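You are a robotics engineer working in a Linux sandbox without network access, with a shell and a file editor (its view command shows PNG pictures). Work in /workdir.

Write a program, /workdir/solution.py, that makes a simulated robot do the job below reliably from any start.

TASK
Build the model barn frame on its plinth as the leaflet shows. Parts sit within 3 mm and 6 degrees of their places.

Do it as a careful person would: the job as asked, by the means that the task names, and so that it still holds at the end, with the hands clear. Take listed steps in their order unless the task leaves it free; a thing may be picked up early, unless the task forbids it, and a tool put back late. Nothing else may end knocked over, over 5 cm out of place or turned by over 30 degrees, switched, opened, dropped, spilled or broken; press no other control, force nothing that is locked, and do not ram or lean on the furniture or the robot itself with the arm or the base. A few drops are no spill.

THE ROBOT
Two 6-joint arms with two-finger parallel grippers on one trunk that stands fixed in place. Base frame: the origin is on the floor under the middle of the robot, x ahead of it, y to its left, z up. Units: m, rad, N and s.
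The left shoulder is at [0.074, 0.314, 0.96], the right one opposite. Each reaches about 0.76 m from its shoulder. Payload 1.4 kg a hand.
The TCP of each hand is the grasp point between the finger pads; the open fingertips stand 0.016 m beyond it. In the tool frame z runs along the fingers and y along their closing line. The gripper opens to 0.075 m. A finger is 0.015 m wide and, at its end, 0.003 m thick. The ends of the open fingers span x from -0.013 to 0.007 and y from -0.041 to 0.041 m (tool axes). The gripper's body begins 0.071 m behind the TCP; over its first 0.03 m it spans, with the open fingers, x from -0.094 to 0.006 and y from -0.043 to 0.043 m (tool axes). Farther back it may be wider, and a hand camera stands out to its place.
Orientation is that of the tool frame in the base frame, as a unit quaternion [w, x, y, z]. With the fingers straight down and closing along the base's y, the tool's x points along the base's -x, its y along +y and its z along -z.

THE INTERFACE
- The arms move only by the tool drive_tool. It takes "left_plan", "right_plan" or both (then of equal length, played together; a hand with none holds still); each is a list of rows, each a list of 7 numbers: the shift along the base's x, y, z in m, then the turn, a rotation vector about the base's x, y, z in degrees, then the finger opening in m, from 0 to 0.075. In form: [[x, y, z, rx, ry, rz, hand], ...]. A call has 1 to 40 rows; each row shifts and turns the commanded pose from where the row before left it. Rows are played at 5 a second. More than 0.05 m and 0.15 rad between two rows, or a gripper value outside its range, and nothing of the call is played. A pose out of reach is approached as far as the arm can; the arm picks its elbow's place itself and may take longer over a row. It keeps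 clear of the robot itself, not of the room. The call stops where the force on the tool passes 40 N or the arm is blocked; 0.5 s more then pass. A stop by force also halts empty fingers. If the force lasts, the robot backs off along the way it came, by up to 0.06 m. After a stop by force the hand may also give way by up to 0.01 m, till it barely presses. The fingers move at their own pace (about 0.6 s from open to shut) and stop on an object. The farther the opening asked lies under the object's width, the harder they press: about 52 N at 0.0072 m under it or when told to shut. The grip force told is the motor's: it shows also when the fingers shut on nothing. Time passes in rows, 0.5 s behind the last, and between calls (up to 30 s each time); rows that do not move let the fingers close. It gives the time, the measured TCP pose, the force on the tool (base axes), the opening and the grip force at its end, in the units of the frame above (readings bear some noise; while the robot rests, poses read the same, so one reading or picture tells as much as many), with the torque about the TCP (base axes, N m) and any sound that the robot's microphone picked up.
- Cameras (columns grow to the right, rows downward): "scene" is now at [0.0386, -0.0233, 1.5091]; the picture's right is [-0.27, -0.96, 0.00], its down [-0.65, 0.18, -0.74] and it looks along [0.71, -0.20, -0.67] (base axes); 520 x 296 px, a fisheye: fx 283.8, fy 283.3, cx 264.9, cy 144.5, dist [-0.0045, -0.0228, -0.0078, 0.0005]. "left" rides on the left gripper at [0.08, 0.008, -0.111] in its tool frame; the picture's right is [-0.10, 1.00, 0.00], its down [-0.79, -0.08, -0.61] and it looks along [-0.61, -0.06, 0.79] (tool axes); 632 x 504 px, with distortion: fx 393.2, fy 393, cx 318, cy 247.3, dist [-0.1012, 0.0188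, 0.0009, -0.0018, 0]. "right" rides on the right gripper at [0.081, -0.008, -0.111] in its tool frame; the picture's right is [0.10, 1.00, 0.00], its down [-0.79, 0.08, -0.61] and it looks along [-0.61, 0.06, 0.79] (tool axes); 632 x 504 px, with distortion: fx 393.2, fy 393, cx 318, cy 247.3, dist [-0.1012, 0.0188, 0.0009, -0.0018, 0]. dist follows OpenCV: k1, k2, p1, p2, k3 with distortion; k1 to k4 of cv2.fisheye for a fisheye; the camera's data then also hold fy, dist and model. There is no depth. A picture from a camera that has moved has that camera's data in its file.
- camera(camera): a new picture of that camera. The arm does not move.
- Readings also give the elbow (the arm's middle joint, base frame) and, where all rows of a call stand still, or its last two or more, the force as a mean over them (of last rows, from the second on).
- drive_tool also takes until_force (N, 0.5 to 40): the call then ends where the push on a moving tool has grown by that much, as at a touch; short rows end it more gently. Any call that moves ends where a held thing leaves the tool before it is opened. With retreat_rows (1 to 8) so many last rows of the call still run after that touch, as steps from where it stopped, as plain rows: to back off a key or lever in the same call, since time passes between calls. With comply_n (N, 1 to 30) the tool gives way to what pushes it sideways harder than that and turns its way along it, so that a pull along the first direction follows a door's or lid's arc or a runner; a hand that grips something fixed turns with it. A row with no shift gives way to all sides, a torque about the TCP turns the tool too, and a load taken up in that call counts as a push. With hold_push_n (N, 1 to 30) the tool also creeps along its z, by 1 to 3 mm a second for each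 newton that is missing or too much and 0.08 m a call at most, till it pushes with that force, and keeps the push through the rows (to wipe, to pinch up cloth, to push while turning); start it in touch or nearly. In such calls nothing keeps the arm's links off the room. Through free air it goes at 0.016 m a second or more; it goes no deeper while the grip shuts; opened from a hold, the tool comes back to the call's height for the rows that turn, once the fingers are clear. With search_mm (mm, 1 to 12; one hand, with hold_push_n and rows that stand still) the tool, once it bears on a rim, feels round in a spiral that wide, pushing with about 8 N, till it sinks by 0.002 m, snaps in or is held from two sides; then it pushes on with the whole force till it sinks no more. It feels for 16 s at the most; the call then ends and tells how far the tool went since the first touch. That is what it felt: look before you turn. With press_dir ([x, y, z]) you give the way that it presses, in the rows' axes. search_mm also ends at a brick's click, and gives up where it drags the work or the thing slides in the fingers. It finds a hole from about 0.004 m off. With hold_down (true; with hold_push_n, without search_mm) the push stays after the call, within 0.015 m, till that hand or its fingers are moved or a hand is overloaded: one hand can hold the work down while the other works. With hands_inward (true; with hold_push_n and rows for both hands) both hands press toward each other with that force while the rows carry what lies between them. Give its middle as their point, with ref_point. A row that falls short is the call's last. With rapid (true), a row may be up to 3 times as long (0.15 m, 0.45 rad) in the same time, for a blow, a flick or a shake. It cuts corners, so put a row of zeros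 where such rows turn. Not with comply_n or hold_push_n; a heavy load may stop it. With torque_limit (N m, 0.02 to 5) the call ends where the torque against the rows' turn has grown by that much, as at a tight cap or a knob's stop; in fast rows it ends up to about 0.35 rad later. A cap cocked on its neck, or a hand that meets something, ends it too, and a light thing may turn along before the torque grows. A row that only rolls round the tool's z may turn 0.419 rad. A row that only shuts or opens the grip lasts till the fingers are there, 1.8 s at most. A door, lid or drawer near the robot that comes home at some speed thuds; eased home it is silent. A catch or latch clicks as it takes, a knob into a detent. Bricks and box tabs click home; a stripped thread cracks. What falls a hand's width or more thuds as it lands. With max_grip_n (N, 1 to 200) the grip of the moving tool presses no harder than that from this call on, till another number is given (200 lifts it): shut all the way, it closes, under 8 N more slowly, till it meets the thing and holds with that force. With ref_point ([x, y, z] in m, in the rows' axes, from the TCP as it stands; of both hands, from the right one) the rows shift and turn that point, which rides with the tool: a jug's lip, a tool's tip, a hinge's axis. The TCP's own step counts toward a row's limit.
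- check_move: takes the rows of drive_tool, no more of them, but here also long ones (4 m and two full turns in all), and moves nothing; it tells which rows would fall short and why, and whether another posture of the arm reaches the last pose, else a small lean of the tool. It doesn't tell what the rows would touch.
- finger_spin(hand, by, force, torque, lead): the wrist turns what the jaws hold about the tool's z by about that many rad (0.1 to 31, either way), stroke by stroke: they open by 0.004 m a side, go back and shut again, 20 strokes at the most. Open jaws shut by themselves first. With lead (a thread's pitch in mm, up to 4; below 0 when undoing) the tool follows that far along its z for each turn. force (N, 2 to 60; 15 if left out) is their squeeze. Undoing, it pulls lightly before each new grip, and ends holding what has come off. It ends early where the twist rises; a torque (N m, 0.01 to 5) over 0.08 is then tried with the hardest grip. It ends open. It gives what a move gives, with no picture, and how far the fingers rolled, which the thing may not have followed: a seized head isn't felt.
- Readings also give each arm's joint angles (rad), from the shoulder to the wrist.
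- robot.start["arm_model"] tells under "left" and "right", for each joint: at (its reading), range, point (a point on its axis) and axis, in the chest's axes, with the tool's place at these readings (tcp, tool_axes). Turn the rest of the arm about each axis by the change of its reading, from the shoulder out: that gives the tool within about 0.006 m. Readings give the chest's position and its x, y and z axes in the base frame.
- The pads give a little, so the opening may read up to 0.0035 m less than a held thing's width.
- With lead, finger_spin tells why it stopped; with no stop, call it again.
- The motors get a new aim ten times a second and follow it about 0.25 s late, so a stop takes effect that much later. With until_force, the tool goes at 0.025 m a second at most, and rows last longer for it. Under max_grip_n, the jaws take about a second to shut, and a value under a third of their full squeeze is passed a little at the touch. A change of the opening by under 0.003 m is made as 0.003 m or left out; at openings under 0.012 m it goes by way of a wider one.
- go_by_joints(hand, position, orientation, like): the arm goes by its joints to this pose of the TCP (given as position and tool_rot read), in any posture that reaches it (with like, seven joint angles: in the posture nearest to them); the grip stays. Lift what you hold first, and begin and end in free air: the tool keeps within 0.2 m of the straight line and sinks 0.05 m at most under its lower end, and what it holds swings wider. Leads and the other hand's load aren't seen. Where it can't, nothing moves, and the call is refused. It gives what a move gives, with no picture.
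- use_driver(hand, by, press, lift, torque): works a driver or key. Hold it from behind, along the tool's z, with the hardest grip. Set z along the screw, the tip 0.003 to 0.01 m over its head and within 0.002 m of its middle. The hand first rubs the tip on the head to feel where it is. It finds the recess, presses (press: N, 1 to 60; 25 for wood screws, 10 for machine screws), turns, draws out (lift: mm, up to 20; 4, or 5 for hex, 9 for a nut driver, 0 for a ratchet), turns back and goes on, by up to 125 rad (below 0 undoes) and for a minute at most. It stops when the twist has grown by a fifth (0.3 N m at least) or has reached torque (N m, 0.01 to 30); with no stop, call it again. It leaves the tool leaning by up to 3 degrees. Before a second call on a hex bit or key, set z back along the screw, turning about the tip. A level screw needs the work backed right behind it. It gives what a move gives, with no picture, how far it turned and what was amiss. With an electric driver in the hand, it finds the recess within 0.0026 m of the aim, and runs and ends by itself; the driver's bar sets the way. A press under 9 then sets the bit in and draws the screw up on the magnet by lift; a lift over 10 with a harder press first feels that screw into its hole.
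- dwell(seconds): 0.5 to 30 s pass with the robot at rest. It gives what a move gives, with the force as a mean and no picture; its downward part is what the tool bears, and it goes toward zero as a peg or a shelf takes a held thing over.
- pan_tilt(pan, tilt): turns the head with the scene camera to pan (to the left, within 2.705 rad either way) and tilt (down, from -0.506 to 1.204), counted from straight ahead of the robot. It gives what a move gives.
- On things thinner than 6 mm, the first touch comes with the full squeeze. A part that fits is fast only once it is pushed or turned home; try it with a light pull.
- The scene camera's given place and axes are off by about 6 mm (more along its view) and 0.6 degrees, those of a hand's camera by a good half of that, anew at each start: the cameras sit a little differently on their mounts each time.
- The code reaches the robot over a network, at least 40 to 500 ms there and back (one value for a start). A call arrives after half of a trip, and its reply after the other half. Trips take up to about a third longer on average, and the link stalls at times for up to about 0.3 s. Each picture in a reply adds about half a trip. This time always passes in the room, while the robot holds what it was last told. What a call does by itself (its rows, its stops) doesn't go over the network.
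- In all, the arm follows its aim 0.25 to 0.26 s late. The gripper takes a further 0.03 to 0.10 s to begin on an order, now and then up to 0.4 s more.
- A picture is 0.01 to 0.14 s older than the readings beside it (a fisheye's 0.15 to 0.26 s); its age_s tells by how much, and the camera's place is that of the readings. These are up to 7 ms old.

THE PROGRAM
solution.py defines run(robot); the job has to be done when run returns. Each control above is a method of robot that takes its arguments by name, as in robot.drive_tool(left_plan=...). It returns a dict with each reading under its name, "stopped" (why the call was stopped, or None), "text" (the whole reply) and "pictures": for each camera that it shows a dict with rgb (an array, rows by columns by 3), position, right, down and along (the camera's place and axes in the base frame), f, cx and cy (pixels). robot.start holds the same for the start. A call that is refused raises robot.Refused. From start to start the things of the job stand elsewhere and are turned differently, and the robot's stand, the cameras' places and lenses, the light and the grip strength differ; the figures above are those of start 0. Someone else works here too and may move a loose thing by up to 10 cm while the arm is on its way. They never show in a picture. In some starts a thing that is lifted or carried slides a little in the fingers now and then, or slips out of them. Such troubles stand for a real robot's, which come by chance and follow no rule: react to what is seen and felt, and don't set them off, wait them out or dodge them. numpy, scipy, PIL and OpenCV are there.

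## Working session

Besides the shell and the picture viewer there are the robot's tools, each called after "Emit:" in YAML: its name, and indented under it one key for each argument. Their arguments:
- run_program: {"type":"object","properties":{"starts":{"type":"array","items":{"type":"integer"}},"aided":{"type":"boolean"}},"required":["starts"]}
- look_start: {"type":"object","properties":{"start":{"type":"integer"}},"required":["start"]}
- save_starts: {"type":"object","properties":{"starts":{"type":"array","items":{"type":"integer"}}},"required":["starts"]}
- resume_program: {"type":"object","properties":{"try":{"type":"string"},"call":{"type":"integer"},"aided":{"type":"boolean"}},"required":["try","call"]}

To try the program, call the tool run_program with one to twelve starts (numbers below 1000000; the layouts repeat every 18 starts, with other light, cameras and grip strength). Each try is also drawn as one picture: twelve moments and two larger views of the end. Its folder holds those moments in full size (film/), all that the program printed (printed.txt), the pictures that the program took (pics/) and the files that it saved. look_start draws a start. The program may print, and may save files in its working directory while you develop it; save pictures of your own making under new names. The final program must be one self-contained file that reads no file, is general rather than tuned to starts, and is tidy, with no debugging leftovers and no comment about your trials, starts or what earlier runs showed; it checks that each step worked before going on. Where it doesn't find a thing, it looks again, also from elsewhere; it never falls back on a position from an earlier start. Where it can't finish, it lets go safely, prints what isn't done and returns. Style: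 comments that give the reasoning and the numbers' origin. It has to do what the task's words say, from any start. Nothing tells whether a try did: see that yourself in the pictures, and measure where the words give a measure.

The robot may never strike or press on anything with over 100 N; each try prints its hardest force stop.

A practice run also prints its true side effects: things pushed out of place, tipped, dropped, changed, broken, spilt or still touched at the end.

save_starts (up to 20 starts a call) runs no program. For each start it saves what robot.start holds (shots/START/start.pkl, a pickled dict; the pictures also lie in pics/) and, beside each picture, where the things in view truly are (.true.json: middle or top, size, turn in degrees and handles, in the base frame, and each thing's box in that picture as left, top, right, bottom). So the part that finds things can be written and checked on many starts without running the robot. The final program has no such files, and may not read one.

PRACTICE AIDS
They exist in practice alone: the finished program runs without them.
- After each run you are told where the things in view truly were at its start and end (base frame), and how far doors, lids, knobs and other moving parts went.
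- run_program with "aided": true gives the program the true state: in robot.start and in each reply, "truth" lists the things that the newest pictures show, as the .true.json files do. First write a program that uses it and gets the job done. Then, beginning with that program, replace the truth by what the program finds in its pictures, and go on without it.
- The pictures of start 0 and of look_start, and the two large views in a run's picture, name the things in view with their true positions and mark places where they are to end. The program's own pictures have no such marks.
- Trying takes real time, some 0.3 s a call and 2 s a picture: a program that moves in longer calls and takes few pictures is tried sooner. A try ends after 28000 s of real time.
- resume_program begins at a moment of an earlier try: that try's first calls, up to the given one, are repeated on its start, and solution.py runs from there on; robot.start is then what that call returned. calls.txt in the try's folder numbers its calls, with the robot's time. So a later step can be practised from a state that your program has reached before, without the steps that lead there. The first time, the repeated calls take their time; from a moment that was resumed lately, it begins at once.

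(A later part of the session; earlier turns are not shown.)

```bash
cd /workdir/prog; cat a_base.py b_shapes.py c_view.py
```

```text
"""Build the model barn frame: six posts, two wall plates, three trusses, two purlins, the ridge and the lantern.

The fits leave about 2 mm of lead-in, while the arms' readings are off by far more. So the program keeps a model
of every part, matches the models' edges to each picture, and lets one Kalman filter estimate the parts' poses
together with the errors of the arms and cameras. Each part is then picked, hovered over its place until the
picture shows it in line, lowered, and checked.

Poses are 4 x 4 matrices in metres. Shapes are written in millimetres, as measured in the hand cameras' pictures.
"""
import collections
import contextlib
import itertools

import cv2
import numpy as np
from scipy.spatial import ConvexHull
from scipy.spatial.transform import Rotation

MM = 1e-3
DEG = np.pi / 180
X, Y, Z = range(3)
RNG = np.random.default_rng(0)
inv = np.linalg.inv
norm = np.linalg.norm


class Setback(Exception):
    """A step did not work; the caller may try it another way."""


# ---------------------------------------------------------------------------------------------------- frames

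def frame(axes=np.eye(3), origin=(0, 0, 0)):
    T = np.eye(4)
    T[:3, :3], T[:3, 3] = axes, origin
    return T


def shift(x=0.0, y=0.0, z=0.0):
    return frame(origin=(x, y, z))


def turn(axis, angle):
    T, c, s = np.eye(4), np.cos(angle), np.sin(angle)
    i, j = (axis + 1) % 3, (axis + 2) % 3
    T[i, i], T[i, j], T[j, i], T[j, j] = c, -s, s, c
    return T


def carry(T, points):
    return np.asarray(points) @ T[:3, :3].T + T[:3, 3]


def rotvec(T):
    return Rotation.from_matrix(T[:3, :3]).as_rotvec()


def nudged(T, step):
    """T moved by step[:3] and turned about its own origin by step[3:], both in its parent's axes."""
    return frame(Rotation.from_rotvec(step[3:]).as_matrix() @ T[:3, :3], T[:3, 3] + step[:3])


def offset(T, goal):
    """The step that nudges T onto goal."""
    return np.r_[goal[:3, 3] - T[:3, 3], rotvec(goal @ inv(T))]


def adjoint(T):
    """Takes a small motion given in the frame T to the same motion about the parent's origin."""
    A = np.zeros((6, 6))
    A[:3, :3] = A[3:, 3:] = T[:3, :3]
    A[:3, 3:] = np.cross(T[:3, 3], T[:3, :3].T).T
    return A


def heading(T):
    return np.arctan2(T[1, 0], T[0, 0])


def unit(v):
    return v / (norm(v, axis=-1, keepdims=True) + 1e-12)


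# ------------------------------------------------------------------------------------------------ kinematics
# Lengths and ranges are those of robot.start["arm_model"], reduced to the six joints that move. The side is +1 for
# the left arm and -1 for the right one.

UPPER_ARM, FOREARM, WRIST_LINK, ELBOW_BEND, SHOULDER_OUT = 0.264, 0.2522, 0.0739, 0.2402, 0.02
WRIST_IN_TOOL = np.array([-0.044, 0, -0.1664])
JOINT_LOW = np.array([-2.583, -1.536, 0.035, -1.536, -1.536, -2.059])
JOINT_HIGH = np.array([2.583, 2.059, 3.054, 1.536, 1.536, 2.059])
JOINT_AXES = (Z, Y, Y, Y, X, Z)
LINKS = (shift(), shift(x=SHOULDER_OUT), shift(z=UPPER_ARM),
         turn(Y, -ELBOW_BEND) @ shift(z=FOREARM) @ turn(Y, ELBOW_BEND), shift(z=WRIST_LINK), shift())
FINGERS_DOWN, WIDE_OPEN = turn(Y, np.pi), 0.075
# With the hands out to the sides and pointing down, the head sees the whole table.
PARKED = {side: np.array([34 * side, 6, 104, 71, 0, 34 * side]) * DEG for side in (1, -1)}


def shoulder(side):
    return np.array([0.06, 0.3 * side, 0.96])


def joint_frames(side, q):
    frames, T = [], shift(*shoulder(side))
    for link, axis, angle in zip(LINKS, JOINT_AXES, q):
        T = T @ link @ turn(axis, angle)
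        frames.append(T)
    return frames


def tool_at(side, q):
    return joint_frames(side, q)[-1] @ shift(*-WRIST_IN_TOOL)


def joints_for(side, T, zero=0.0):
    """Joint angles for one or many tool poses, and the angle left to the nearest limit (below 0: out of reach).
    The limits hold for the motors, which read zero less than the true joints."""
    R = T[..., :3, :3]
    wx, wy, wz = np.moveaxis(T[..., :3, 3] + R @ WRIST_IN_TOOL - shoulder(side), -1, 0)
    swing = np.arctan2(wy, wx)
    c, s = np.cos(swing)[..., None], np.sin(swing)[..., None]
    out, across = c * R[..., 0, :] + s * R[..., 1, :], c * R[..., 1, :] - s * R[..., 0, :]
    slope = np.arctan2(out[..., 2], R[..., 2, 2]) % (2 * np.pi)
    r, z = np.hypot(wx, wy) - SHOULDER_OUT - WRIST_LINK * np.sin(slope), wz - WRIST_LINK * np.cos(slope)
    cos_elbow = (r * r + z * z - UPPER_ARM ** 2 - FOREARM ** 2) / (2 * UPPER_ARM * FOREARM)
    elbow = np.arccos(np.clip(cos_elbow, -1, 1))
    lift = np.arctan2(r, z) - np.arctan2(FOREARM * np.sin(elbow), UPPER_ARM + FOREARM * np.cos(elbow))
    q = np.stack([swing, lift, elbow + ELBOW_BEND, slope - lift - elbow - ELBOW_BEND,
                  -np.arcsin(np.clip(across[..., 2], -1, 1)), np.arctan2(across[..., 0], across[..., 1])], -1)
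    # A nearly straight elbow counts as a limit too: there a millimetre takes a large turn of the joints.
    motor = q - zero
    straight = 0.9 * (1 - np.maximum(cos_elbow, np.cos(np.maximum(motor[..., 2] - ELBOW_BEND, 0))))
    return q, np.minimum(np.minimum(motor - JOINT_LOW, JOINT_HIGH - motor).min(-1), straight)


# ---------------------------------------------------------------------------------------------------- shapes

ANY, MAT, STONE, BOARD, OAK, PINE, RED, BROWN, HOLE, WHITE, SLATE, FINGER, CASING, PAPER = range(14)


class Shape:
    """A union of convex solids, each given as (corner points in mm, material), with points along its edges and a
    skin of points on its faces."""

    def __init__(self, solids, spacing=2 * MM):
        self.planes, self.balls, self.materials, points, tangents, facets = [], [], [], [], [], []
        self.corners = [np.asarray(corners, float) * MM for corners, _ in solids]
        for corners, (_, material) in zip(self.corners, solids):
            hull = ConvexHull(corners)
            faces = hull.equations
            self.planes.append(faces[np.unique(np.round(faces * [1e3, 1e3, 1e3, 1e5]) + 0.0, True, axis=0)[1]])
            middle = (corners.min(0) + corners.max(0)) / 2
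            self.balls.append([*middle, norm(corners - middle, axis=1).max()])
            self.materials.append(material)
            facets += [(corners[triangle], face[:3], material) for triangle, face in zip(hull.simplices, faces)]
            for i, neighbours in enumerate(hull.neighbors):
                for j in neighbours:
                    if j > i and faces[i, :3] @ faces[j, :3] < 0.9999:
                        a, b = corners[np.intersect1d(hull.simplices[i], hull.simplices[j])]
                        count = max(1, round(norm(b - a) / spacing))
                        points.append(a + np.outer((np.arange(count) + 0.5) / count, b - a))
                        tangents.append(np.tile(unit(b - a), (count, 1)))
        self.balls, points, tangents = np.array(self.balls), np.vstack(points), np.vstack(tangents)
        # Where two solids join flush there is no edge: a ring of probes round it lies half or all in one material.
        u = unit(np.cross(tangents, [0.3, 0.5, 0.8]))
        v = np.cross(tangents, u)
        ring = np.stack([self.material_at(points + 0.25 * MM * (np.cos(a) * u + np.sin(a) * v))
                         for a in np.arange(16) * np.pi / 8 + 0.1], 1)
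        inside = (ring >= 0).sum(1)
        real = (inside % 8 > 0) | ((inside == 8) & ((ring == ring.max(1)[:, None]).sum(1) < 8))
        self.points, self.tangents = points[real], tangents[real]
        self.low, self.high = points.min(0), points.max(0)
        self.middle = (self.low + self.high) / 2
        self.radius = norm(points - self.middle, axis=1).max()
        self.outline = self.points[np.unique(np.round(self.points / (4 * MM)), True, axis=0)[1]]

        triangles, normals, materials = map(np.array, zip(*facets))
        areas = norm(np.cross(*(triangles[:, 1:] - triangles[:, :1]).swapaxes(0, 1)), axis=1) / 2
        k = RNG.choice(len(areas), 3000, p=areas / areas.sum())
        spots = np.einsum("ni,nij->nj", RNG.dirichlet([1, 1, 1], len(k)), triangles[k])
        # Rows of point, normal, material and area.
        self.skin = np.c_[spots, normals[k], materials[k], np.full(len(k), areas.sum() / len(k))]
        self.skin = self.skin[self.material_at(spots + 0.01 * MM * normals[k]) < 0]

    def material_at(self, points):
        found = np.full(len(points), -1)
        for planes, material in zip(self.planes, self.materials):
            found[(points @ planes[:, :3].T + planes[:, 3]).max(1) < 0] = material
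        return found

    def distance(self, points, limit):
        """A lower bound of the distance from the nearest of the points (below 0: inside), capped at limit."""
        points = points[((points > self.low - limit) & (points < self.high + limit)).all(1)]
        if len(points):
            apart = norm(np.clip(self.balls[:, :3], points.min(0), points.max(0)) - self.balls[:, :3], axis=1)
            for k in np.nonzero(apart < self.balls[:, 3] + limit)[0]:
                limit = min(limit, (points @ self.planes[k][:, :3].T + self.planes[k][:, 3]).max(1).min())
        return limit


def box(xs, ys, zs):
    return np.array(list(itertools.product(xs, ys, zs)), float)


def block(length, width, bottom, top, x=0, y=0):
    return box((x - length / 2, x + length / 2), (y - width / 2, y + width / 2), (bottom, top))


def prism(profile, width):
    return np.array([[x, y, z] for x, z in profile for y in (-width / 2, width / 2)], float)


def turned_part(profile, x=0):
    return np.array([[x + r * np.cos(a), r * np.sin(a), z] for r, z in profile for a in np.arange(12) * np.pi / 6])


def quarters(corners, which=range(4)):
    return [carry(turn(Z, k * np.pi / 2), corners) for k in which]


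def hole(x, z):
    """A bore is modelled as the dark disc that it shows."""
    return turned_part([(3.4, z - 1), (3.4, z + 0.05)], x), HOLE


SOCKETS = [(x, y) for y in (-48, 48) for x in (-96, 0, 96)]
HOLDERS = [(x, y) for x in (-112, -64) for y in (-55, 0, 55)]
RAILS = (0, 55, 110)


def plinth_shape():
    wall = [[r, s * r, z] for r, z in ((15, 14), (15, 30), (9.1, 30), (7.3, 26.8), (7.3, 14)) for s in (-1, 1)]
    return Shape([(block(240, 140, 0, 14), STONE)]
                 + [(w + [x, y, 0], STONE) for x, y in SOCKETS for w in quarters(wall)]
                 + [(block(66, 14, 14, 21.7, x, y), STONE) for x in (-48, 48) for y in (-48, 48)])


def rack_shape():
    wall = box((9, 13), (-13, 13), (8, 24))
    return Shape([(block(280, 180, 0, 8), BOARD)]
                 + [(w + [x, y, 0], OAK) for x, y in HOLDERS for w in quarters(wall)]
                 + [(block(4.6, 48, 8, 17, x + s), OAK) for x in RAILS for s in (-10.4, 10.4)])


def tray_shape():
    return Shape([(block(260, 260, 0, 8), BOARD)] + [(box((x - 5, x + 5), (-69, 124), (8, 17)), OAK) for x in (-55, 55)])


def leaflet_shape():
    """An A3 sheet that leans back by 30 degrees on its stand."""
    return Shape([(prism([(0, 0), (152, 260), (170, 0)], 425), PAPER)], spacing=8 * MM)


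def post_shape():
    return Shape([(np.vstack([block(14, 14, 1.5, 96), block(11, 11, 0, 2)]), OAK),
                  (turned_part([(3, 96), (3, 112.5), (1.1, 115)]), PINE)])


def truss_shape():
    half = ([(0, 60), (12, 60), (31.2, 43.5), (32.7, 39.3), (32.7, 26.5), (0, 54.5)],      # upper rafter
            [(32.7, 34), (32.7, 26.5), (49.6, 12), (68, 12), (48, 29.1), (41.8, 34)],      # lower rafter, purlin seat
            [(43.3, 28), (48, 28), (48, 43), (45, 43), (43.3, 40)],                        # the purlin's stop
            [(6.3, 57), (12, 57), (12, 69), (8, 69), (6.3, 66)])                           # cheek of the ridge slot
    return Shape([(block(136, 14, 0, 12), OAK), (block(10, 14, 12, 56), OAK)]
                 + [(solid, OAK) for profile in half for solid in quarters(prism(profile, 14), (0, 2))])


def beam_solids(width, height, material):
    """A beam 232 mm long with a notch under its middle."""
    beside_notch = prism([(7.5, 4.5), (7.5, 2), (9, 0), (116, 0), (116, 4.5)], width)
    return [(solid, material) for solid in [block(232, width, 4, height)] + quarters(beside_notch, (0, 2))]


def lantern_shape():
    leg = prism([(6.4, 9), (6.4, 2.5), (7.9, 0), (13, 0), (13, 9)], 26)
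    louvres = [s for z in (13.6, 17.6, 21.6, 25.6) for s in quarters(block(26.1, 16, z, z + 2), (0, 1))]
    return Shape([(block(26, 26, 9, 33), WHITE), (np.vstack([block(30, 30, 33, 34.6), [0, 0, 49]]), SLATE),
                  (turned_part([(1, 0.5), (2.5, 3), (2.5, 9)]), OAK)]
                 + [(solid, WHITE) for solid in quarters(leg, (1, 3))] + [(solid, HOLE) for solid in louvres])


def finger_shape(sign, with_carriage):
    """The finger on the tool's +y or -y side, shut. Only the FINGER solids are exact enough to match edges."""
    cuts = [box((back, 5.3), (-0.5 + 0.054 * (16.2 - z), outer), (z,))
            for z, back, outer in ((16.2, -4.8, 3), (-10, -30.3, 7.5), (-47, -64.5, 23.1), (-60.5, -94, 25))]
    solids = [(np.vstack(cuts[k:k + 2]), material) for k, material in enumerate((FINGER, FINGER, CASING))]
    if with_carriage:
        solids.append((box((-50, 5), (-34.7, 25), (-75, -62)), CASING))
    return Shape([(corners * [1, sign, 1], material) for corners, material in solids])


def hand_shape():
    """The gripper's rail and body, the wrist motors and the camera's stalk, with a little to spare."""
    return Shape([(box((-75, -12), (-50, 50), (-80, -60)), CASING), (box((-94, 6), (-43, 43), (-105, -71)), CASING),
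                  (box((-80, -8), (-36, 36), (-200, -105)), CASING), (box((-125, -80), (-33, 33), (-200, -135)), CASING),
                  (box((-8, 70), (-14, 14), (-135, -116)), CASING)], spacing=5 * MM)


SHAPES = {"plinth": plinth_shape(), "rack": rack_shape(), "tray": tray_shape(), "leaflet": leaflet_shape(),
          "post": post_shape(), "plate": Shape([(block(224, 14, 0, 10), PINE)] + [hole(x, z) for x in (-96, 0, 96) for z in (10, 0.9)]),
          "truss": truss_shape(), "purlin": Shape(beam_solids(10, 16, RED)),
          "ridge": Shape(beam_solids(12, 22, BROWN) + [hole(0, 22)]), "lantern": lantern_shape(),
          "hand": hand_shape(), "camera": Shape([(block(30, 30, -30, 2), CASING)])}


# -------------------------------------------------------------------------------------------------- pictures

def camera_pose(picture):
    axes = np.c_[picture["right"], picture["down"], picture["along"]]
    return frame(Rotation.from_matrix(axes).as_matrix(), picture["position"])


# Each material's log(red / green), log(blue / green) and log(brightness), as measured in full light with the
# camera's cast taken off.
COLOURS = {MAT: (-0.23, -0.13, 4.7), STONE: (0.04, -0.05, 5.15), BOARD: (-0.02, 0.05, 4.95), OAK: (0.27, -0.50, 4.95),
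           PINE: (0.15, -0.33, 5.45), RED: (0.53, -0.38, 4.75), BROWN: (0.35, -0.29, 4.45), WHITE: (0.02, -0.04, 5.5),
           SLATE: (-0.05, 0.08, 4.65)}


class View:
    """One picture, with its lens and the body that stands for its camera."""

    def __init__(self, picture, camera):
        self.camera, self.rgb, self.told_pose = camera, picture["rgb"], camera_pose(picture)
        self.size = np.array(self.rgb.shape[1::-1])
        self.focal, self.centre = np.array([picture["f"], picture["fy"]]), np.array([picture["cx"], picture["cy"]])
        self.dist, self.fisheye = np.array(picture["dist"], float), picture["model"] == "fisheye"
        self.image = cv2.GaussianBlur(self.rgb.astype(np.float32), (0, 0), 0.7)
        self.edge_maps = {}

    def pixels(self, points, pose=None):
        """Where points of the base frame appear."""
        pose = self.camera.pose() if pose is None else pose
        local = (points - pose[:3, 3]) @ pose[:3, :3]
        x, k = local[..., :2] / np.maximum(local[..., 2:], 1e-3), self.dist
        r2 = (x * x).sum(-1, keepdims=True)
        if self.fisheye:
            r = np.sqrt(r2) + 1e-9
            t = np.arctan(r)
            x = x / r * t * np.polyval([k[3], k[2], k[1], k[0], 1], t * t)
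        else:
            a, b, r2 = x[..., :1], x[..., 1:], np.minimum(r2, 2.5)
            x = x * np.polyval([k[4], k[1], k[0], 1], r2) + np.concatenate(
                [2 * k[2] * a * b + k[3] * (r2 + 2 * a * a), k[2] * (r2 + 2 * b * b) + 2 * k[3] * a * b], -1)
        return x * self.focal + self.centre

    def rays(self, uv):
        """The unit rays through pixels, in the base frame."""
        lens = np.array([[self.focal[0], 0, self.centre[0]], [0, self.focal[1], self.centre[1]], [0, 0, 1]])
        flat = (cv2.fisheye if self.fisheye else cv2).undistortPoints(np.float64(uv).reshape(-1, 1, 2), lens, self.dist)
        return unit(np.c_[flat[:, 0], np.ones(len(flat))]) @ self.camera.pose()[:3, :3].T

    def holds(self, uv, border=4):
        return ((uv > border) & (uv < self.size - 1 - border)).all(-1)

    def flow(self, points):
        """Pixels per small motion of the points about the base frame's origin: shape (points, 2, 6)."""
        pose = self.camera.pose()
        uv = self.pixels(points, pose)
        g = np.stack([(self.pixels(points + 1e-5 * axis, pose) - uv) / 1e-5 for axis in np.eye(3)], -1)
        return np.concatenate([g, np.cross(points[:, None], g)], -1)

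    def sample(self, image, uv):
        if not uv.size:
            return np.zeros(uv.shape[:-1] + image.shape[2:])
        uv = uv.astype(np.float32)
        return cv2.remap(image, uv[..., 0], uv[..., 1], cv2.INTER_LINEAR, borderMode=cv2.BORDER_REPLICATE)

    def likeness(self, image):
        """For each material, the log-likelihood of the image's colours."""
        log = np.log(image + 3 + 60 * (np.maximum(image - 200, 0) / 55) ** 3)       # the cameras flatten highlights
        colour = np.dstack([log[..., ::2] - log[..., 1:2], log.mean(2)])
        mat = (colour[..., 0] < -0.12) & (colour[..., 1] < -0.03) & (colour[..., 2] > 4)
        if mat.mean() > 0.03:
            self.camera.cast = np.median(colour[mat], 0) - COLOURS[MAT]
        # Dark and clipped pixels are less sure, shadows are yellower, and gloss and grain vary the saturation by 15 %.
        noise = 0.03 ** 2 + np.exp(-2 * colour[..., 2]) + 0.08 ** 2 * (image.max(2) > 250)
        fading = np.where(image[..., 1] > 235, 0.5, 0.25 if self.fisheye else 0.15)
        chroma, light = np.split(colour - self.camera.cast, [2], 2)
        chroma, light = chroma - np.clip((4.2 - light) / 0.8, 0, 1.5) * [0.05, -0.11], light[..., 0]
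        likeness = np.zeros((PAPER + 1, *light.shape), np.float32)
        for material, (red, blue, lit) in COLOURS.items():
            along, across = ((chroma - (red, blue)) @ unit(np.array(axis)) for axis in ((red, blue), (blue, -red)))
            wide = noise + fading ** 2 * (red ** 2 + blue ** 2)
            lit_or_shaded = np.exp(-0.5 * ((light - lit) / 0.17) ** 2) + 0.2 * (light < lit)
            likeness[material] = np.log1p(lit_or_shaded * np.exp(-0.5 * (along ** 2 / wide + across ** 2 / noise))
                                          / np.sqrt(wide * noise))
        return likeness

    def edge_map(self, reach):
        """For each of 8 directions, how near an edge of that direction is, fading out over about reach pixels."""
        if not self.edge_maps:
            # Gradients of the logarithm are the same in the arms' shadows as in full light.
            gx, gy = (cv2.Sobel(np.log(self.image + 12), cv2.CV_32F, *order) / 4 for order in ((1, 0), (0, 1)))
            xx, yy, xy = (cv2.GaussianBlur(v.mean(2), (0, 0), 0.8) for v in (gx * gx, gy * gy, gx * gy))
            angle, power = 0.5 * np.arctan2(2 * xy, xx - yy), np.hypot(xx - yy, 2 * xy)
            grid, step = np.dstack(np.indices(power.shape)[::-1]), np.dstack([np.cos(angle), np.sin(angle)])
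            crest = (power >= self.sample(power, grid + step)) & (power >= self.sample(power, grid - step))
            self.edge_maps[0] = [np.float32(crest * power / (power + 0.01)
                                            * np.clip(2 * np.cos(2 * angle - k * np.pi / 4) - 1, 0, 1)) for k in range(8)]
        if reach not in self.edge_maps:
            discs = [cv2.getStructuringElement(cv2.MORPH_ELLIPSE, (2 * round(r * reach) + 1,) * 2) for r in (0.5, 1, 1.5)]
            self.edge_maps[reach] = np.array([cv2.GaussianBlur(sum(cv2.dilate(m, d) for d in discs) / 3, (0, 0), reach / 3)
                                              for m in self.edge_maps[0]])
        return self.edge_maps[reach]


def cast(scene, origin, rays):
    """Depth, index in the scene, material and normal of what unit rays hit. The scene lists (shape, pose)."""
    depth, owner = np.full(len(rays), 9.0), np.full(len(rays), -1)
    material, normal = np.full(len(rays), ANY), np.zeros((len(rays), 3))

    def toward(ball, directions):
        """The rays that pass through a ball, given relative to the eye."""
        clear = ball[:3] @ ball[:3] - ball[3] ** 2
        return np.nonzero(directions @ ball[:3] > (np.sqrt(clear) if clear > 0 else -9))[0]

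    for index, (shape, T) in enumerate(scene):
        near = toward(np.r_[carry(T, shape.middle) - origin, shape.radius + 2 * MM], rays)
        local, eye = rays[near] @ T[:3, :3], (origin - T[:3, 3]) @ T[:3, :3]
        for planes, ball, stuff in zip(shape.planes, shape.balls, shape.materials) if len(near) else ():
            k = toward(ball - np.r_[eye, 0], local)
            if len(k):
                slope = planes[:, :3] @ local[k].T + 1e-12
                t = -(planes[:, :3] @ eye + planes[:, 3])[:, None] / slope
                entries = np.where(slope < 0, t, -9)
                enter, k = entries.max(0), near[k]
                hit = (enter < np.where(slope < 0, 9, t).min(0)) & (enter > 0) & (enter < depth[k])
                k = k[hit]
                depth[k], owner[k], material[k] = enter[hit], index, stuff
                normal[k] = planes[entries[:, hit].argmax(0), :3] @ T[:3, :3].T
    return depth, owner, material, normal


class Edges:
    """The points on the edges of some bodies that a view should show, and what lies on either side of each."""

    def __init__(self, view, bodies, scenery=()):
        self.view, self.bodies = view, bodies
        scene = [(body.shape, body.pose()) for body in [*bodies, *scenery]]
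        eye, own = view.camera.pose(), scene[:len(bodies)]
        owner = np.concatenate([np.full(len(shape.points), k) for k, (shape, _) in enumerate(own)])
        local = np.vstack([shape.points for shape, _ in own])
        points = np.vstack([carry(T, shape.points) for shape, T in own])
        tangents = np.vstack([shape.tangents @ T[:3, :3].T for shape, T in own])
        uv, rays = view.pixels(points, eye), unit(points - eye[:3, 3])
        keep = view.holds(uv) & (rays @ eye[:3, 2] > 0.5) & (np.abs((rays * tangents).sum(1)) < 0.99)
        owner, local, points, tangents, uv, rays = (a[keep] for a in (owner, local, points, tangents, uv, rays))

        # Two rays, half a pixel to either side, tell whether the edge is in sight and whether it makes a contrast.
        across, half, reach = unit(np.cross(rays, tangents)), 0.5 / view.focal[0], norm(points - eye[:3, 3], axis=1)
        hits = cast(scene, eye[:3, 3], np.vstack([rays + half * across, rays - half * across]))
        depth, seen, material, normal = (a.reshape(2, len(rays), *a.shape[1:]) for a in hits)
        slack = 0.4 * MM + 4 * half * reach
        in_sight = (depth.min(0) > reach - slack) & ((np.abs(depth - reach) < slack) & (seen == owner)).any(0)
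        crease = (normal[0] * normal[1]).sum(1) < 0.82
        step = np.abs(depth[0] - depth[1]) > 3 * MM + 2 * slack
        contrast = (material[0] != material[1]) | ((crease | step) & (material[0] != FINGER))
        along = unit(view.pixels(points + 1e-4 * tangents, eye) - uv)
        n = np.c_[along[:, 1], -along[:, 0]]
        n *= np.sign(((view.pixels(points + 1e-4 * across, eye) - uv) * n).sum(1))[:, None]

        # Points closer than 2.5 pixels would only repeat one another.
        keep = np.nonzero(in_sight & contrast & (material != CASING).all(0))[0]
        bearing = np.round(np.arctan2(n[keep, 1], n[keep, 0]) * 8 / np.pi).astype(int) % 8
        first = np.unique(np.floor(uv[keep] / 2.5) @ [4, 4000] + bearing // 2, return_index=True)[1]
        keep, self.bearing = keep[first], bearing[first]
        self.owner, self.local, self.normal, self.materials = owner[keep], local[keep], n[keep], material[:, keep]
        self.sharp = (crease | (material[0] != material[1]))[keep]

    def points(self):
        poses = np.array([body.pose() for body in self.bodies])[self.owner]
        return np.einsum("nij,nj->ni", poses[:, :3, :3], self.local) + poses[:, :3, 3]

    def measure(self, spread):
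        """How far along its normal each point's edge lies in the picture, and how credible that edge is."""
        uv, n = self.view.pixels(self.points()), self.normal
        steps = np.arange(-5, 5.01, 0.5)
        line = uv[:, None] + steps[:, None] * n[:, None]
        profile = sum(self.view.sample(self.view.image, line + side * n[:, None, ::-1] * [1, -1])
                      for side in (-1.2, 0, 1.2)) / 3
        ahead, behind = profile[:, 4:], profile[:, :-4]
        slope = norm(ahead - behind, axis=2)
        before, at, after = slope[:, :-2], slope[:, 1:-1], slope[:, 2:]
        peak = (at > before) & (at >= after)
        t = steps[3:-3] + peak * 0.25 * (before - after) / np.minimum(before - 2 * at + after, -1e-6)
        power = (((ahead - behind) / ((ahead + behind) / 2 + 12)) ** 2).mean(2)[:, 1:-1]
        weight = peak * power / (power + 0.01) * np.exp(-0.5 * (t / spread) ** 2)
        best = np.arange(len(t)), weight.argmax(1)
        return t[best], weight[best]

    def search(self, chosen, flow, covariance):
        """The small motion, drawn from the covariance, that lays the chosen points best onto the picture's edges."""
        view, uv, bearing = self.view, self.view.pixels(self.points()[chosen]), self.bearing[chosen]
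        values, vectors = np.linalg.eigh(covariance)
        root = vectors * np.sqrt(np.maximum(values, 0))
        lever = (flow @ root).reshape(-1, 6)

        def score(z, reach):
            u, v = np.round(uv + (z @ lever.T).reshape(len(z), -1, 2)).clip(0, view.size - 1).astype(int).T
            return view.edge_map(reach)[bearing[:, None], v, u].mean(0) - 0.002 * (z * z).sum(1)

        values, vectors = np.linalg.eigh(lever.T @ lever / len(uv))
        gain = np.sqrt(np.maximum(values, 1e-9))
        z = RNG.normal(size=(int(np.clip(4 * np.prod(1 + gain / 3), 200, 6000)), 6))
        z[0] = 0
        z = z[np.argsort(-score(z, 5))[:30]]
        for reach, pixels in ((5, 3), (5, 2), (2, 1.5), (2, 1), (2, 0.6), (2, 0.4)):
            trials = z[:, None] + (RNG.normal(size=(len(z), 24, 6)) * np.minimum(pixels / gain, 0.6)) @ vectors.T
            trials[:, 0] = z
            scores = score(trials.reshape(-1, 6), reach).reshape(len(z), -1)
            z = trials[np.arange(len(z)), scores.argmax(1)]
        return root @ z[scores.max(1).argmax()], scores.max()
```

```bash
cd /workdir/prog; cat d_world.py d_xfind.py
```

```text
# ------------------------------------------------------------------------------------------------- estimation

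def spread(mm, degrees):
    """Standard deviations of a pose: along three axes, then about them."""
    return np.r_[np.broadcast_to(mm, 3) * MM, np.broadcast_to(degrees, 3) * DEG]


Fit = collections.namedtuple("Fit", "count share")


class Body:
    """A thing whose pose is kept relative to its parent, so that it follows when the parent is found elsewhere."""

    def __init__(self, world, kind, parent, T, sigma, shape=None):
        self.world, self.kind, self.shape = world, kind, shape or SHAPES.get(kind)
        self.states = world.add(self, len(sigma))
        # A camera's colour cast; the pictures in a row that missed a thing; whether it has to be searched for; and
        # the evidence that the lantern is not a quarter turn off.
        self.cast, self.misses, self.lost, self.votes = np.zeros(3), 0, False, 0
        self.attach(parent, T, sigma)

    def attach(self, parent, T, sigma, pivot=None):
        """Forget the pose and start afresh. The turns in sigma are about the pivot, a point of the parent."""
        self.parent, self.T, P = parent, T, self.world.P
        P[self.states], P[:, self.states] = 0, 0
        self.loosen(sigma, pivot)

    def loosen(self, sigma, pivot=None):
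        root = np.diag(sigma) if pivot is None else adjoint(shift(*(pivot - self.T[:3, 3]))) * sigma
        self.world.P[self.states, self.states] += root @ root.T

    def pose(self):
        return self.T if self.parent is None else self.parent.pose() @ self.T

    def middle(self):
        return carry(self.pose(), self.shape.middle)

    def within(self, other):
        return self is other or (self.parent is not None and self.parent.within(other))

    def lever(self):
        """The body's small motion about the base frame's origin, per state of the filter."""
        if self.parent is None:
            S, above = np.zeros((6, len(self.world.P))), np.eye(4)
        else:
            S, above = self.parent.lever(), self.parent.pose()
        S[:, self.states] = adjoint(above @ shift(*self.T[:3, 3]))
        return S

    def correct(self, step):
        self.T = nudged(self.T, step)


class World:
    """All bodies, and the covariance of their errors."""

    def __init__(self):
        self.bodies, self.P = [], np.zeros((0, 0))

    def add(self, body, count):
        self.bodies.append(body)
        self.P = np.pad(self.P, (0, count))
        return slice(len(self.P) - count, len(self.P))

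    def correct(self, step):
        for body in self.bodies:
            if step[body.states].any():
                body.correct(step[body.states])

    def save(self):
        return self.P.copy(), [dict(vars(body)) for body in self.bodies]

    def restore(self, saved):
        self.P = saved[0].copy()
        for body, state in zip(self.bodies, saved[1]):
            vars(body).update(state)

    def observe(self, view, bodies, scenery):
        """Fit the bodies to a picture. Returns, per body, the number of its edge points and the share found."""
        moved, edges = np.zeros(len(self.P)), Edges(view, bodies, scenery)

        def move_to(step):
            self.correct(step - moved)
            moved[:] = step

        def narrowed(P, information):
            P = np.linalg.solve(np.eye(len(P)) + P @ information, P)
            return (P + P.T) / 2

        # First a wide search for each family of bodies that may lie more than a pixel off, the largest first:
        # what it tells about the camera narrows the search for the next.
        rough = self.P
        families = [(body, np.array([b.within(body) for b in bodies])) for body in self.bodies if body.kind != "table"]
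        for body, members in sorted(families, key=lambda family: -family[1][edges.owner].sum()):
            chosen = RNG.permutation(np.nonzero(members[edges.owner])[0])[:300]
            if len(chosen) < 25:
                continue
            S, flow = body.lever() - view.camera.lever(), view.flow(edges.points()[chosen])
            rows = np.einsum("ni,nij->nj", edges.normal[chosen], flow)
            H = rows.T @ rows / len(rows)
            if np.trace(H @ S @ rough @ S.T) > 1.2 ** 2:
                motion, score = edges.search(chosen, flow, S @ rough @ S.T)
                if score > 0.3:
                    rough = narrowed(rough, 8 * S.T @ H @ S)
                    move_to(moved + rough @ (8 * S.T @ H @ motion))
                    if motion @ H @ motion > 3 ** 2:
                        edges = Edges(view, bodies, scenery)

        # Then an iterated Kalman update on all edge points, each good to about a pixel, with outliers damped.
        for width in (2, 1.4, 1, 0.8):
            if width == 1.4:
                edges = Edges(view, bodies, scenery)
            found, weight = edges.measure(width)
            rows = np.einsum("ni,nij->nj", edges.normal, view.flow(edges.points()))
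            J, eye = np.zeros((len(rows), len(moved))), view.camera.lever()
            for k in np.unique(edges.owner):
                J[edges.owner == k] = rows[edges.owner == k] @ (bodies[k].lever() - eye)
            found, step = found + J @ moved, moved
            for _ in range(3):
                trust = weight / (1 + (1.5 * (found - J @ step) / width) ** 2)
                information = J.T @ (J * trust[:, None])
                step = narrowed(self.P, information) @ (J.T @ (trust * found))
            move_to(step)
        self.P = narrowed(self.P, information)
        weight = edges.measure(0.8)[1]
        counts, sums = (np.bincount(edges.owner, w, len(bodies)) for w in (None, weight))
        return {body: Fit(count, found / max(count, 1)) for body, count, found in zip(bodies, counts, sums)}




# ---------------------------------------------------------------------------------------------------- finding

class Clues:
    """How much better each material would explain the pixels of a view than the known scene does. All is kept in the
    table's frame, which stays valid when the table is later found a little elsewhere."""

    def __init__(self, view, table, scene):
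        self.view, self.step = view, 1 if view.fisheye else 2
        size, eye = view.size // self.step, view.camera.pose()
        rays = view.rays((np.dstack(np.indices(size[::-1])[::-1]) + 0.5) * self.step - 0.5)
        depth, _, material, _ = cast([(body.shape, body.pose()) for body in scene], eye[:3, 3], rays)
        image = cv2.resize(view.image, size, interpolation=cv2.INTER_AREA)
        likeness = view.likeness(image).reshape(PAPER + 1, -1)
        # The table's rim, the leaflet's drawings, the hands and overexposed pine would only mislead.
        bleached = (material == PINE) & (image[..., 1].ravel() > 235)
        known = np.uint8(np.isin(material, list(COLOURS)) & ~bleached).reshape(size[::-1])
        known = cv2.erode(known, np.ones((7, 7))).ravel()
        # A material has to beat the expected one, and must not fall far behind the likeliest.
        rival = np.maximum(likeness[material, np.arange(len(rays))], likeness.max(0) - 3)
        self.gain = np.clip((likeness - rival) / 3, -1, 1) * known
        self.eye, self.rays, self.depth = inv(table.pose()) @ eye, rays @ table.pose()[:3, :3], depth

    def worth(self, skin, poses):
        """The picture's area that confirms the skin at each of the poses, less the area that refutes it."""
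        points = np.einsum("pij,nj->pni", poses[:, :3, :3], skin[:, :3], optimize=True) + poses[:, None, :3, 3]
        uv, toward = self.view.pixels(points, self.eye), self.eye[:3, 3] - points
        index = np.int32((uv.clip(0, self.view.size - 2) + 0.5) // self.step) @ [1, self.view.size[0] // self.step]
        reach = norm(toward, axis=2)
        facing = np.maximum(((toward @ poses[:, :3, :3]) * skin[:, 3:6]).sum(2), 0) / reach
        area = facing * (self.eye[2, 3] / reach) ** 2 * self.view.holds(uv, 0) * (reach < self.depth[index] + 2 * MM)
        # On average a quarter of a body's skin faces the eye, so a perfect match is worth about 1.
        return 4 * (area * self.gain[skin[:, 6].astype(int), index]).mean(1)


class Relief:
    """The heights of the known things over the table, in cells of 3 mm."""

    def __init__(self, table, things):
        self.heights = np.zeros((400, 700), np.float32)
        for body in things:
            T = inv(table.pose()) @ body.pose()
            for corners in body.shape.corners:
                corners, cover = carry(T, corners), np.zeros_like(self.heights)
                cv2.fillConvexPoly(cover, cv2.convexHull(self.cells(corners)[:, ::-1].copy()), corners[:, 2].max())
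                self.heights = np.maximum(self.heights, cover)
        # Shrunk by a cell, so that a part that only touches a neighbour does not seem to lie on it.
        self.heights = cv2.erode(self.heights, np.ones((3, 3)))

    def cells(self, points):
        return np.int32(np.clip(points[..., :2] / (3 * MM) + [0, 350], 0, [399, 699]))

    def gaps(self, points, poses):
        """How far the points could sink together from each of the poses."""
        points = np.einsum("pij,nj->pni", poses[:, :3, :3], points, optimize=True) + poses[:, None, :3, 3]
        return (points[..., 2] - self.heights[tuple(np.moveaxis(self.cells(points), -1, 0))]).min(1)


# The ways in which a thing comes to rest on something flat, twins aside. The lantern lies on its eaves and a leg.
RESTS = {"post": [(X, 0), (X, 90)], "truss": [(X, 0), (X, 90)], "plate": [(X, 0), (X, 0), (X, 90)],
         "purlin": [(X, 0), (X, 0), (X, 90), (X, 180)], "ridge": [(X, 0), (X, 0), (X, 90), (X, 180)],
         "lantern": [(X, 0), (X, 86.5), (Y, 86.5)]}


def find(family, clues, relief, near, radius, upright=False, tilting=False):
    """Where a body, with what stands on it, explains the clues best: a few poses on the table, the best first.
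    Poses are drawn so that they cover a telling pixel, and the better ones are improved by ever smaller changes."""
    body = family[0]
    skin = np.vstack([np.c_[carry(T, b.shape.skin[:, :3]), b.shape.skin[:, 3:6] @ T[:3, :3].T, b.shape.skin[:, 6:]]
                      for b in family for T in [inv(body.pose()) @ b.pose()]])
    skin = skin[RNG.choice(len(skin), 600, p=skin[:, 7] / skin[:, 7].sum())]
    rests = np.array([turn(axis, angle * DEG) for axis, angle in ([(X, 0)] if upright else RESTS[body.kind])])
    feet = body.shape.outline[RNG.permutation(len(body.shape.outline))[:120]]

    def score(poses, rest, points):
        poses[:, Z, 3] = np.maximum(poses[:, Z, 3], -(poses[:, Z, :3] @ feet.T).min(1))
        gaps = relief.gaps(feet, poses)
        if not tilting:
            poses[:, Z, 3] -= gaps
        # Floating, sinking and leaning count against a pose, but clear pictures can outweigh that.
        lean = norm(poses[:, 2, :3] - rest[:, 2, :3], axis=1)
        odd = np.minimum(np.abs(gaps) / 0.008, 1) + np.minimum(lean / 0.2, 1)
        far = (norm(poses[:, :2, 3] - near[:2], axis=1) / radius) ** 2
        return np.mean([clue.worth(skin[:points], poses) for clue in clues], 0) - 0.04 * (tilting * odd + far)

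    poses, rest = [], rests[RNG.integers(len(rests), size=6000)]
    for clue, own in zip(clues, np.array_split(rest, len(clues))):
        far = norm((clue.eye[:3, 3] + clue.depth[:, None] * clue.rays - near)[:, :2], axis=1) / radius
        odds = (np.maximum(clue.gain[skin[:40, 6].astype(int)], 0).mean(0) ** 2 + 1e-6) / (1 + far ** 4)
        pixel = RNG.choice(len(odds), len(own), p=odds / odds.sum())
        T = np.tile(np.eye(4), (len(own), 1, 1))
        T[:, :3, :3] = Rotation.from_euler("z", RNG.uniform(0, 2 * np.pi, len(own))).as_matrix() @ own[:, :3, :3]
        spot = np.einsum("pij,pj->pi", T[:, :3, :3], skin[RNG.integers(len(skin), size=len(own)), :3])
        rise = spot[:, 2] - (T[:, 2, :3] @ feet.T).min(1)
        reach = clue.depth[pixel] + rise / np.minimum(clue.rays[pixel, 2], -0.2)
        T[:, :3, 3] = clue.eye[:3, 3] + reach[:, None] * clue.rays[pixel] - spot
        poses.append(T)
    poses = np.vstack(poses)
    scores = score(poses, rest, 80)
    size = body.shape.high - body.shape.low
    for keep, scale, points in ((200, 1, 80), (120, 0.7, 120), (80, 0.5, 160), (50, 0.3, 250), (30, 0.2, 400),
                                (24, 0.12, 600), (16, 0.08, 600), (12, 0.05, 600), (12, 0.03, 600)):
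        best = np.argsort(-scores)[:keep]
        poses, rest = np.repeat(poses[best], 16, 0), rest[best]
        steps = RNG.normal(size=(len(poses), 6)) * (RNG.random((len(poses), 6)) < 0.6) * scale
        steps[::16] = 0
        middle = poses[:, :3, :3] @ body.shape.middle + poses[:, :3, 3]
        middle += np.einsum("pij,pj->pi", poses[:, :3, :3], steps[:, :3] * (0.01 + 0.2 * size))
        poses[:, :3, :3] = Rotation.from_rotvec(steps[:, 3:] * [tilting, tilting, 1] * 0.35).as_matrix() @ poses[:, :3, :3]
        poses[:, :3, 3] = middle - poses[:, :3, :3] @ body.shape.middle
        scores = score(poses, np.repeat(rest, 16, 0), points).reshape(-1, 16)
        poses, scores = poses[scores.argmax(1) + 16 * np.arange(len(rest))], scores.max(1)
    return poses[np.argsort(-scores)[:6]]


def mat_corners(view, height):
    """The corners of the green mat that covers the table, in mm."""
    likeness = view.likeness(view.image)
    mat = cv2.morphologyEx(np.uint8((likeness.argmax(0) == MAT) & (likeness[MAT] > 2)), cv2.MORPH_OPEN, np.ones((5, 5)))
    _, labels, stats, _ = cv2.connectedComponentsWithStats(mat)
    pixels = np.argwhere((mat > 0) & (stats[labels, cv2.CC_STAT_AREA] > 2000))
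    if len(pixels) < 10000:
        raise Setback("the table is not in sight")
    rays, eye = view.rays(pixels[:, ::-1]), view.camera.pose()[:3, 3]
    return cv2.boxPoints(cv2.minAreaRect(np.float32((eye + rays * (height - eye[2]) / rays[:, 2:])[:, :2] / MM)))


def table_shape(corners):
    return Shape([([(x, y, z) for x, y in corners for z in (-20, 0)], MAT)], spacing=0.02)
```

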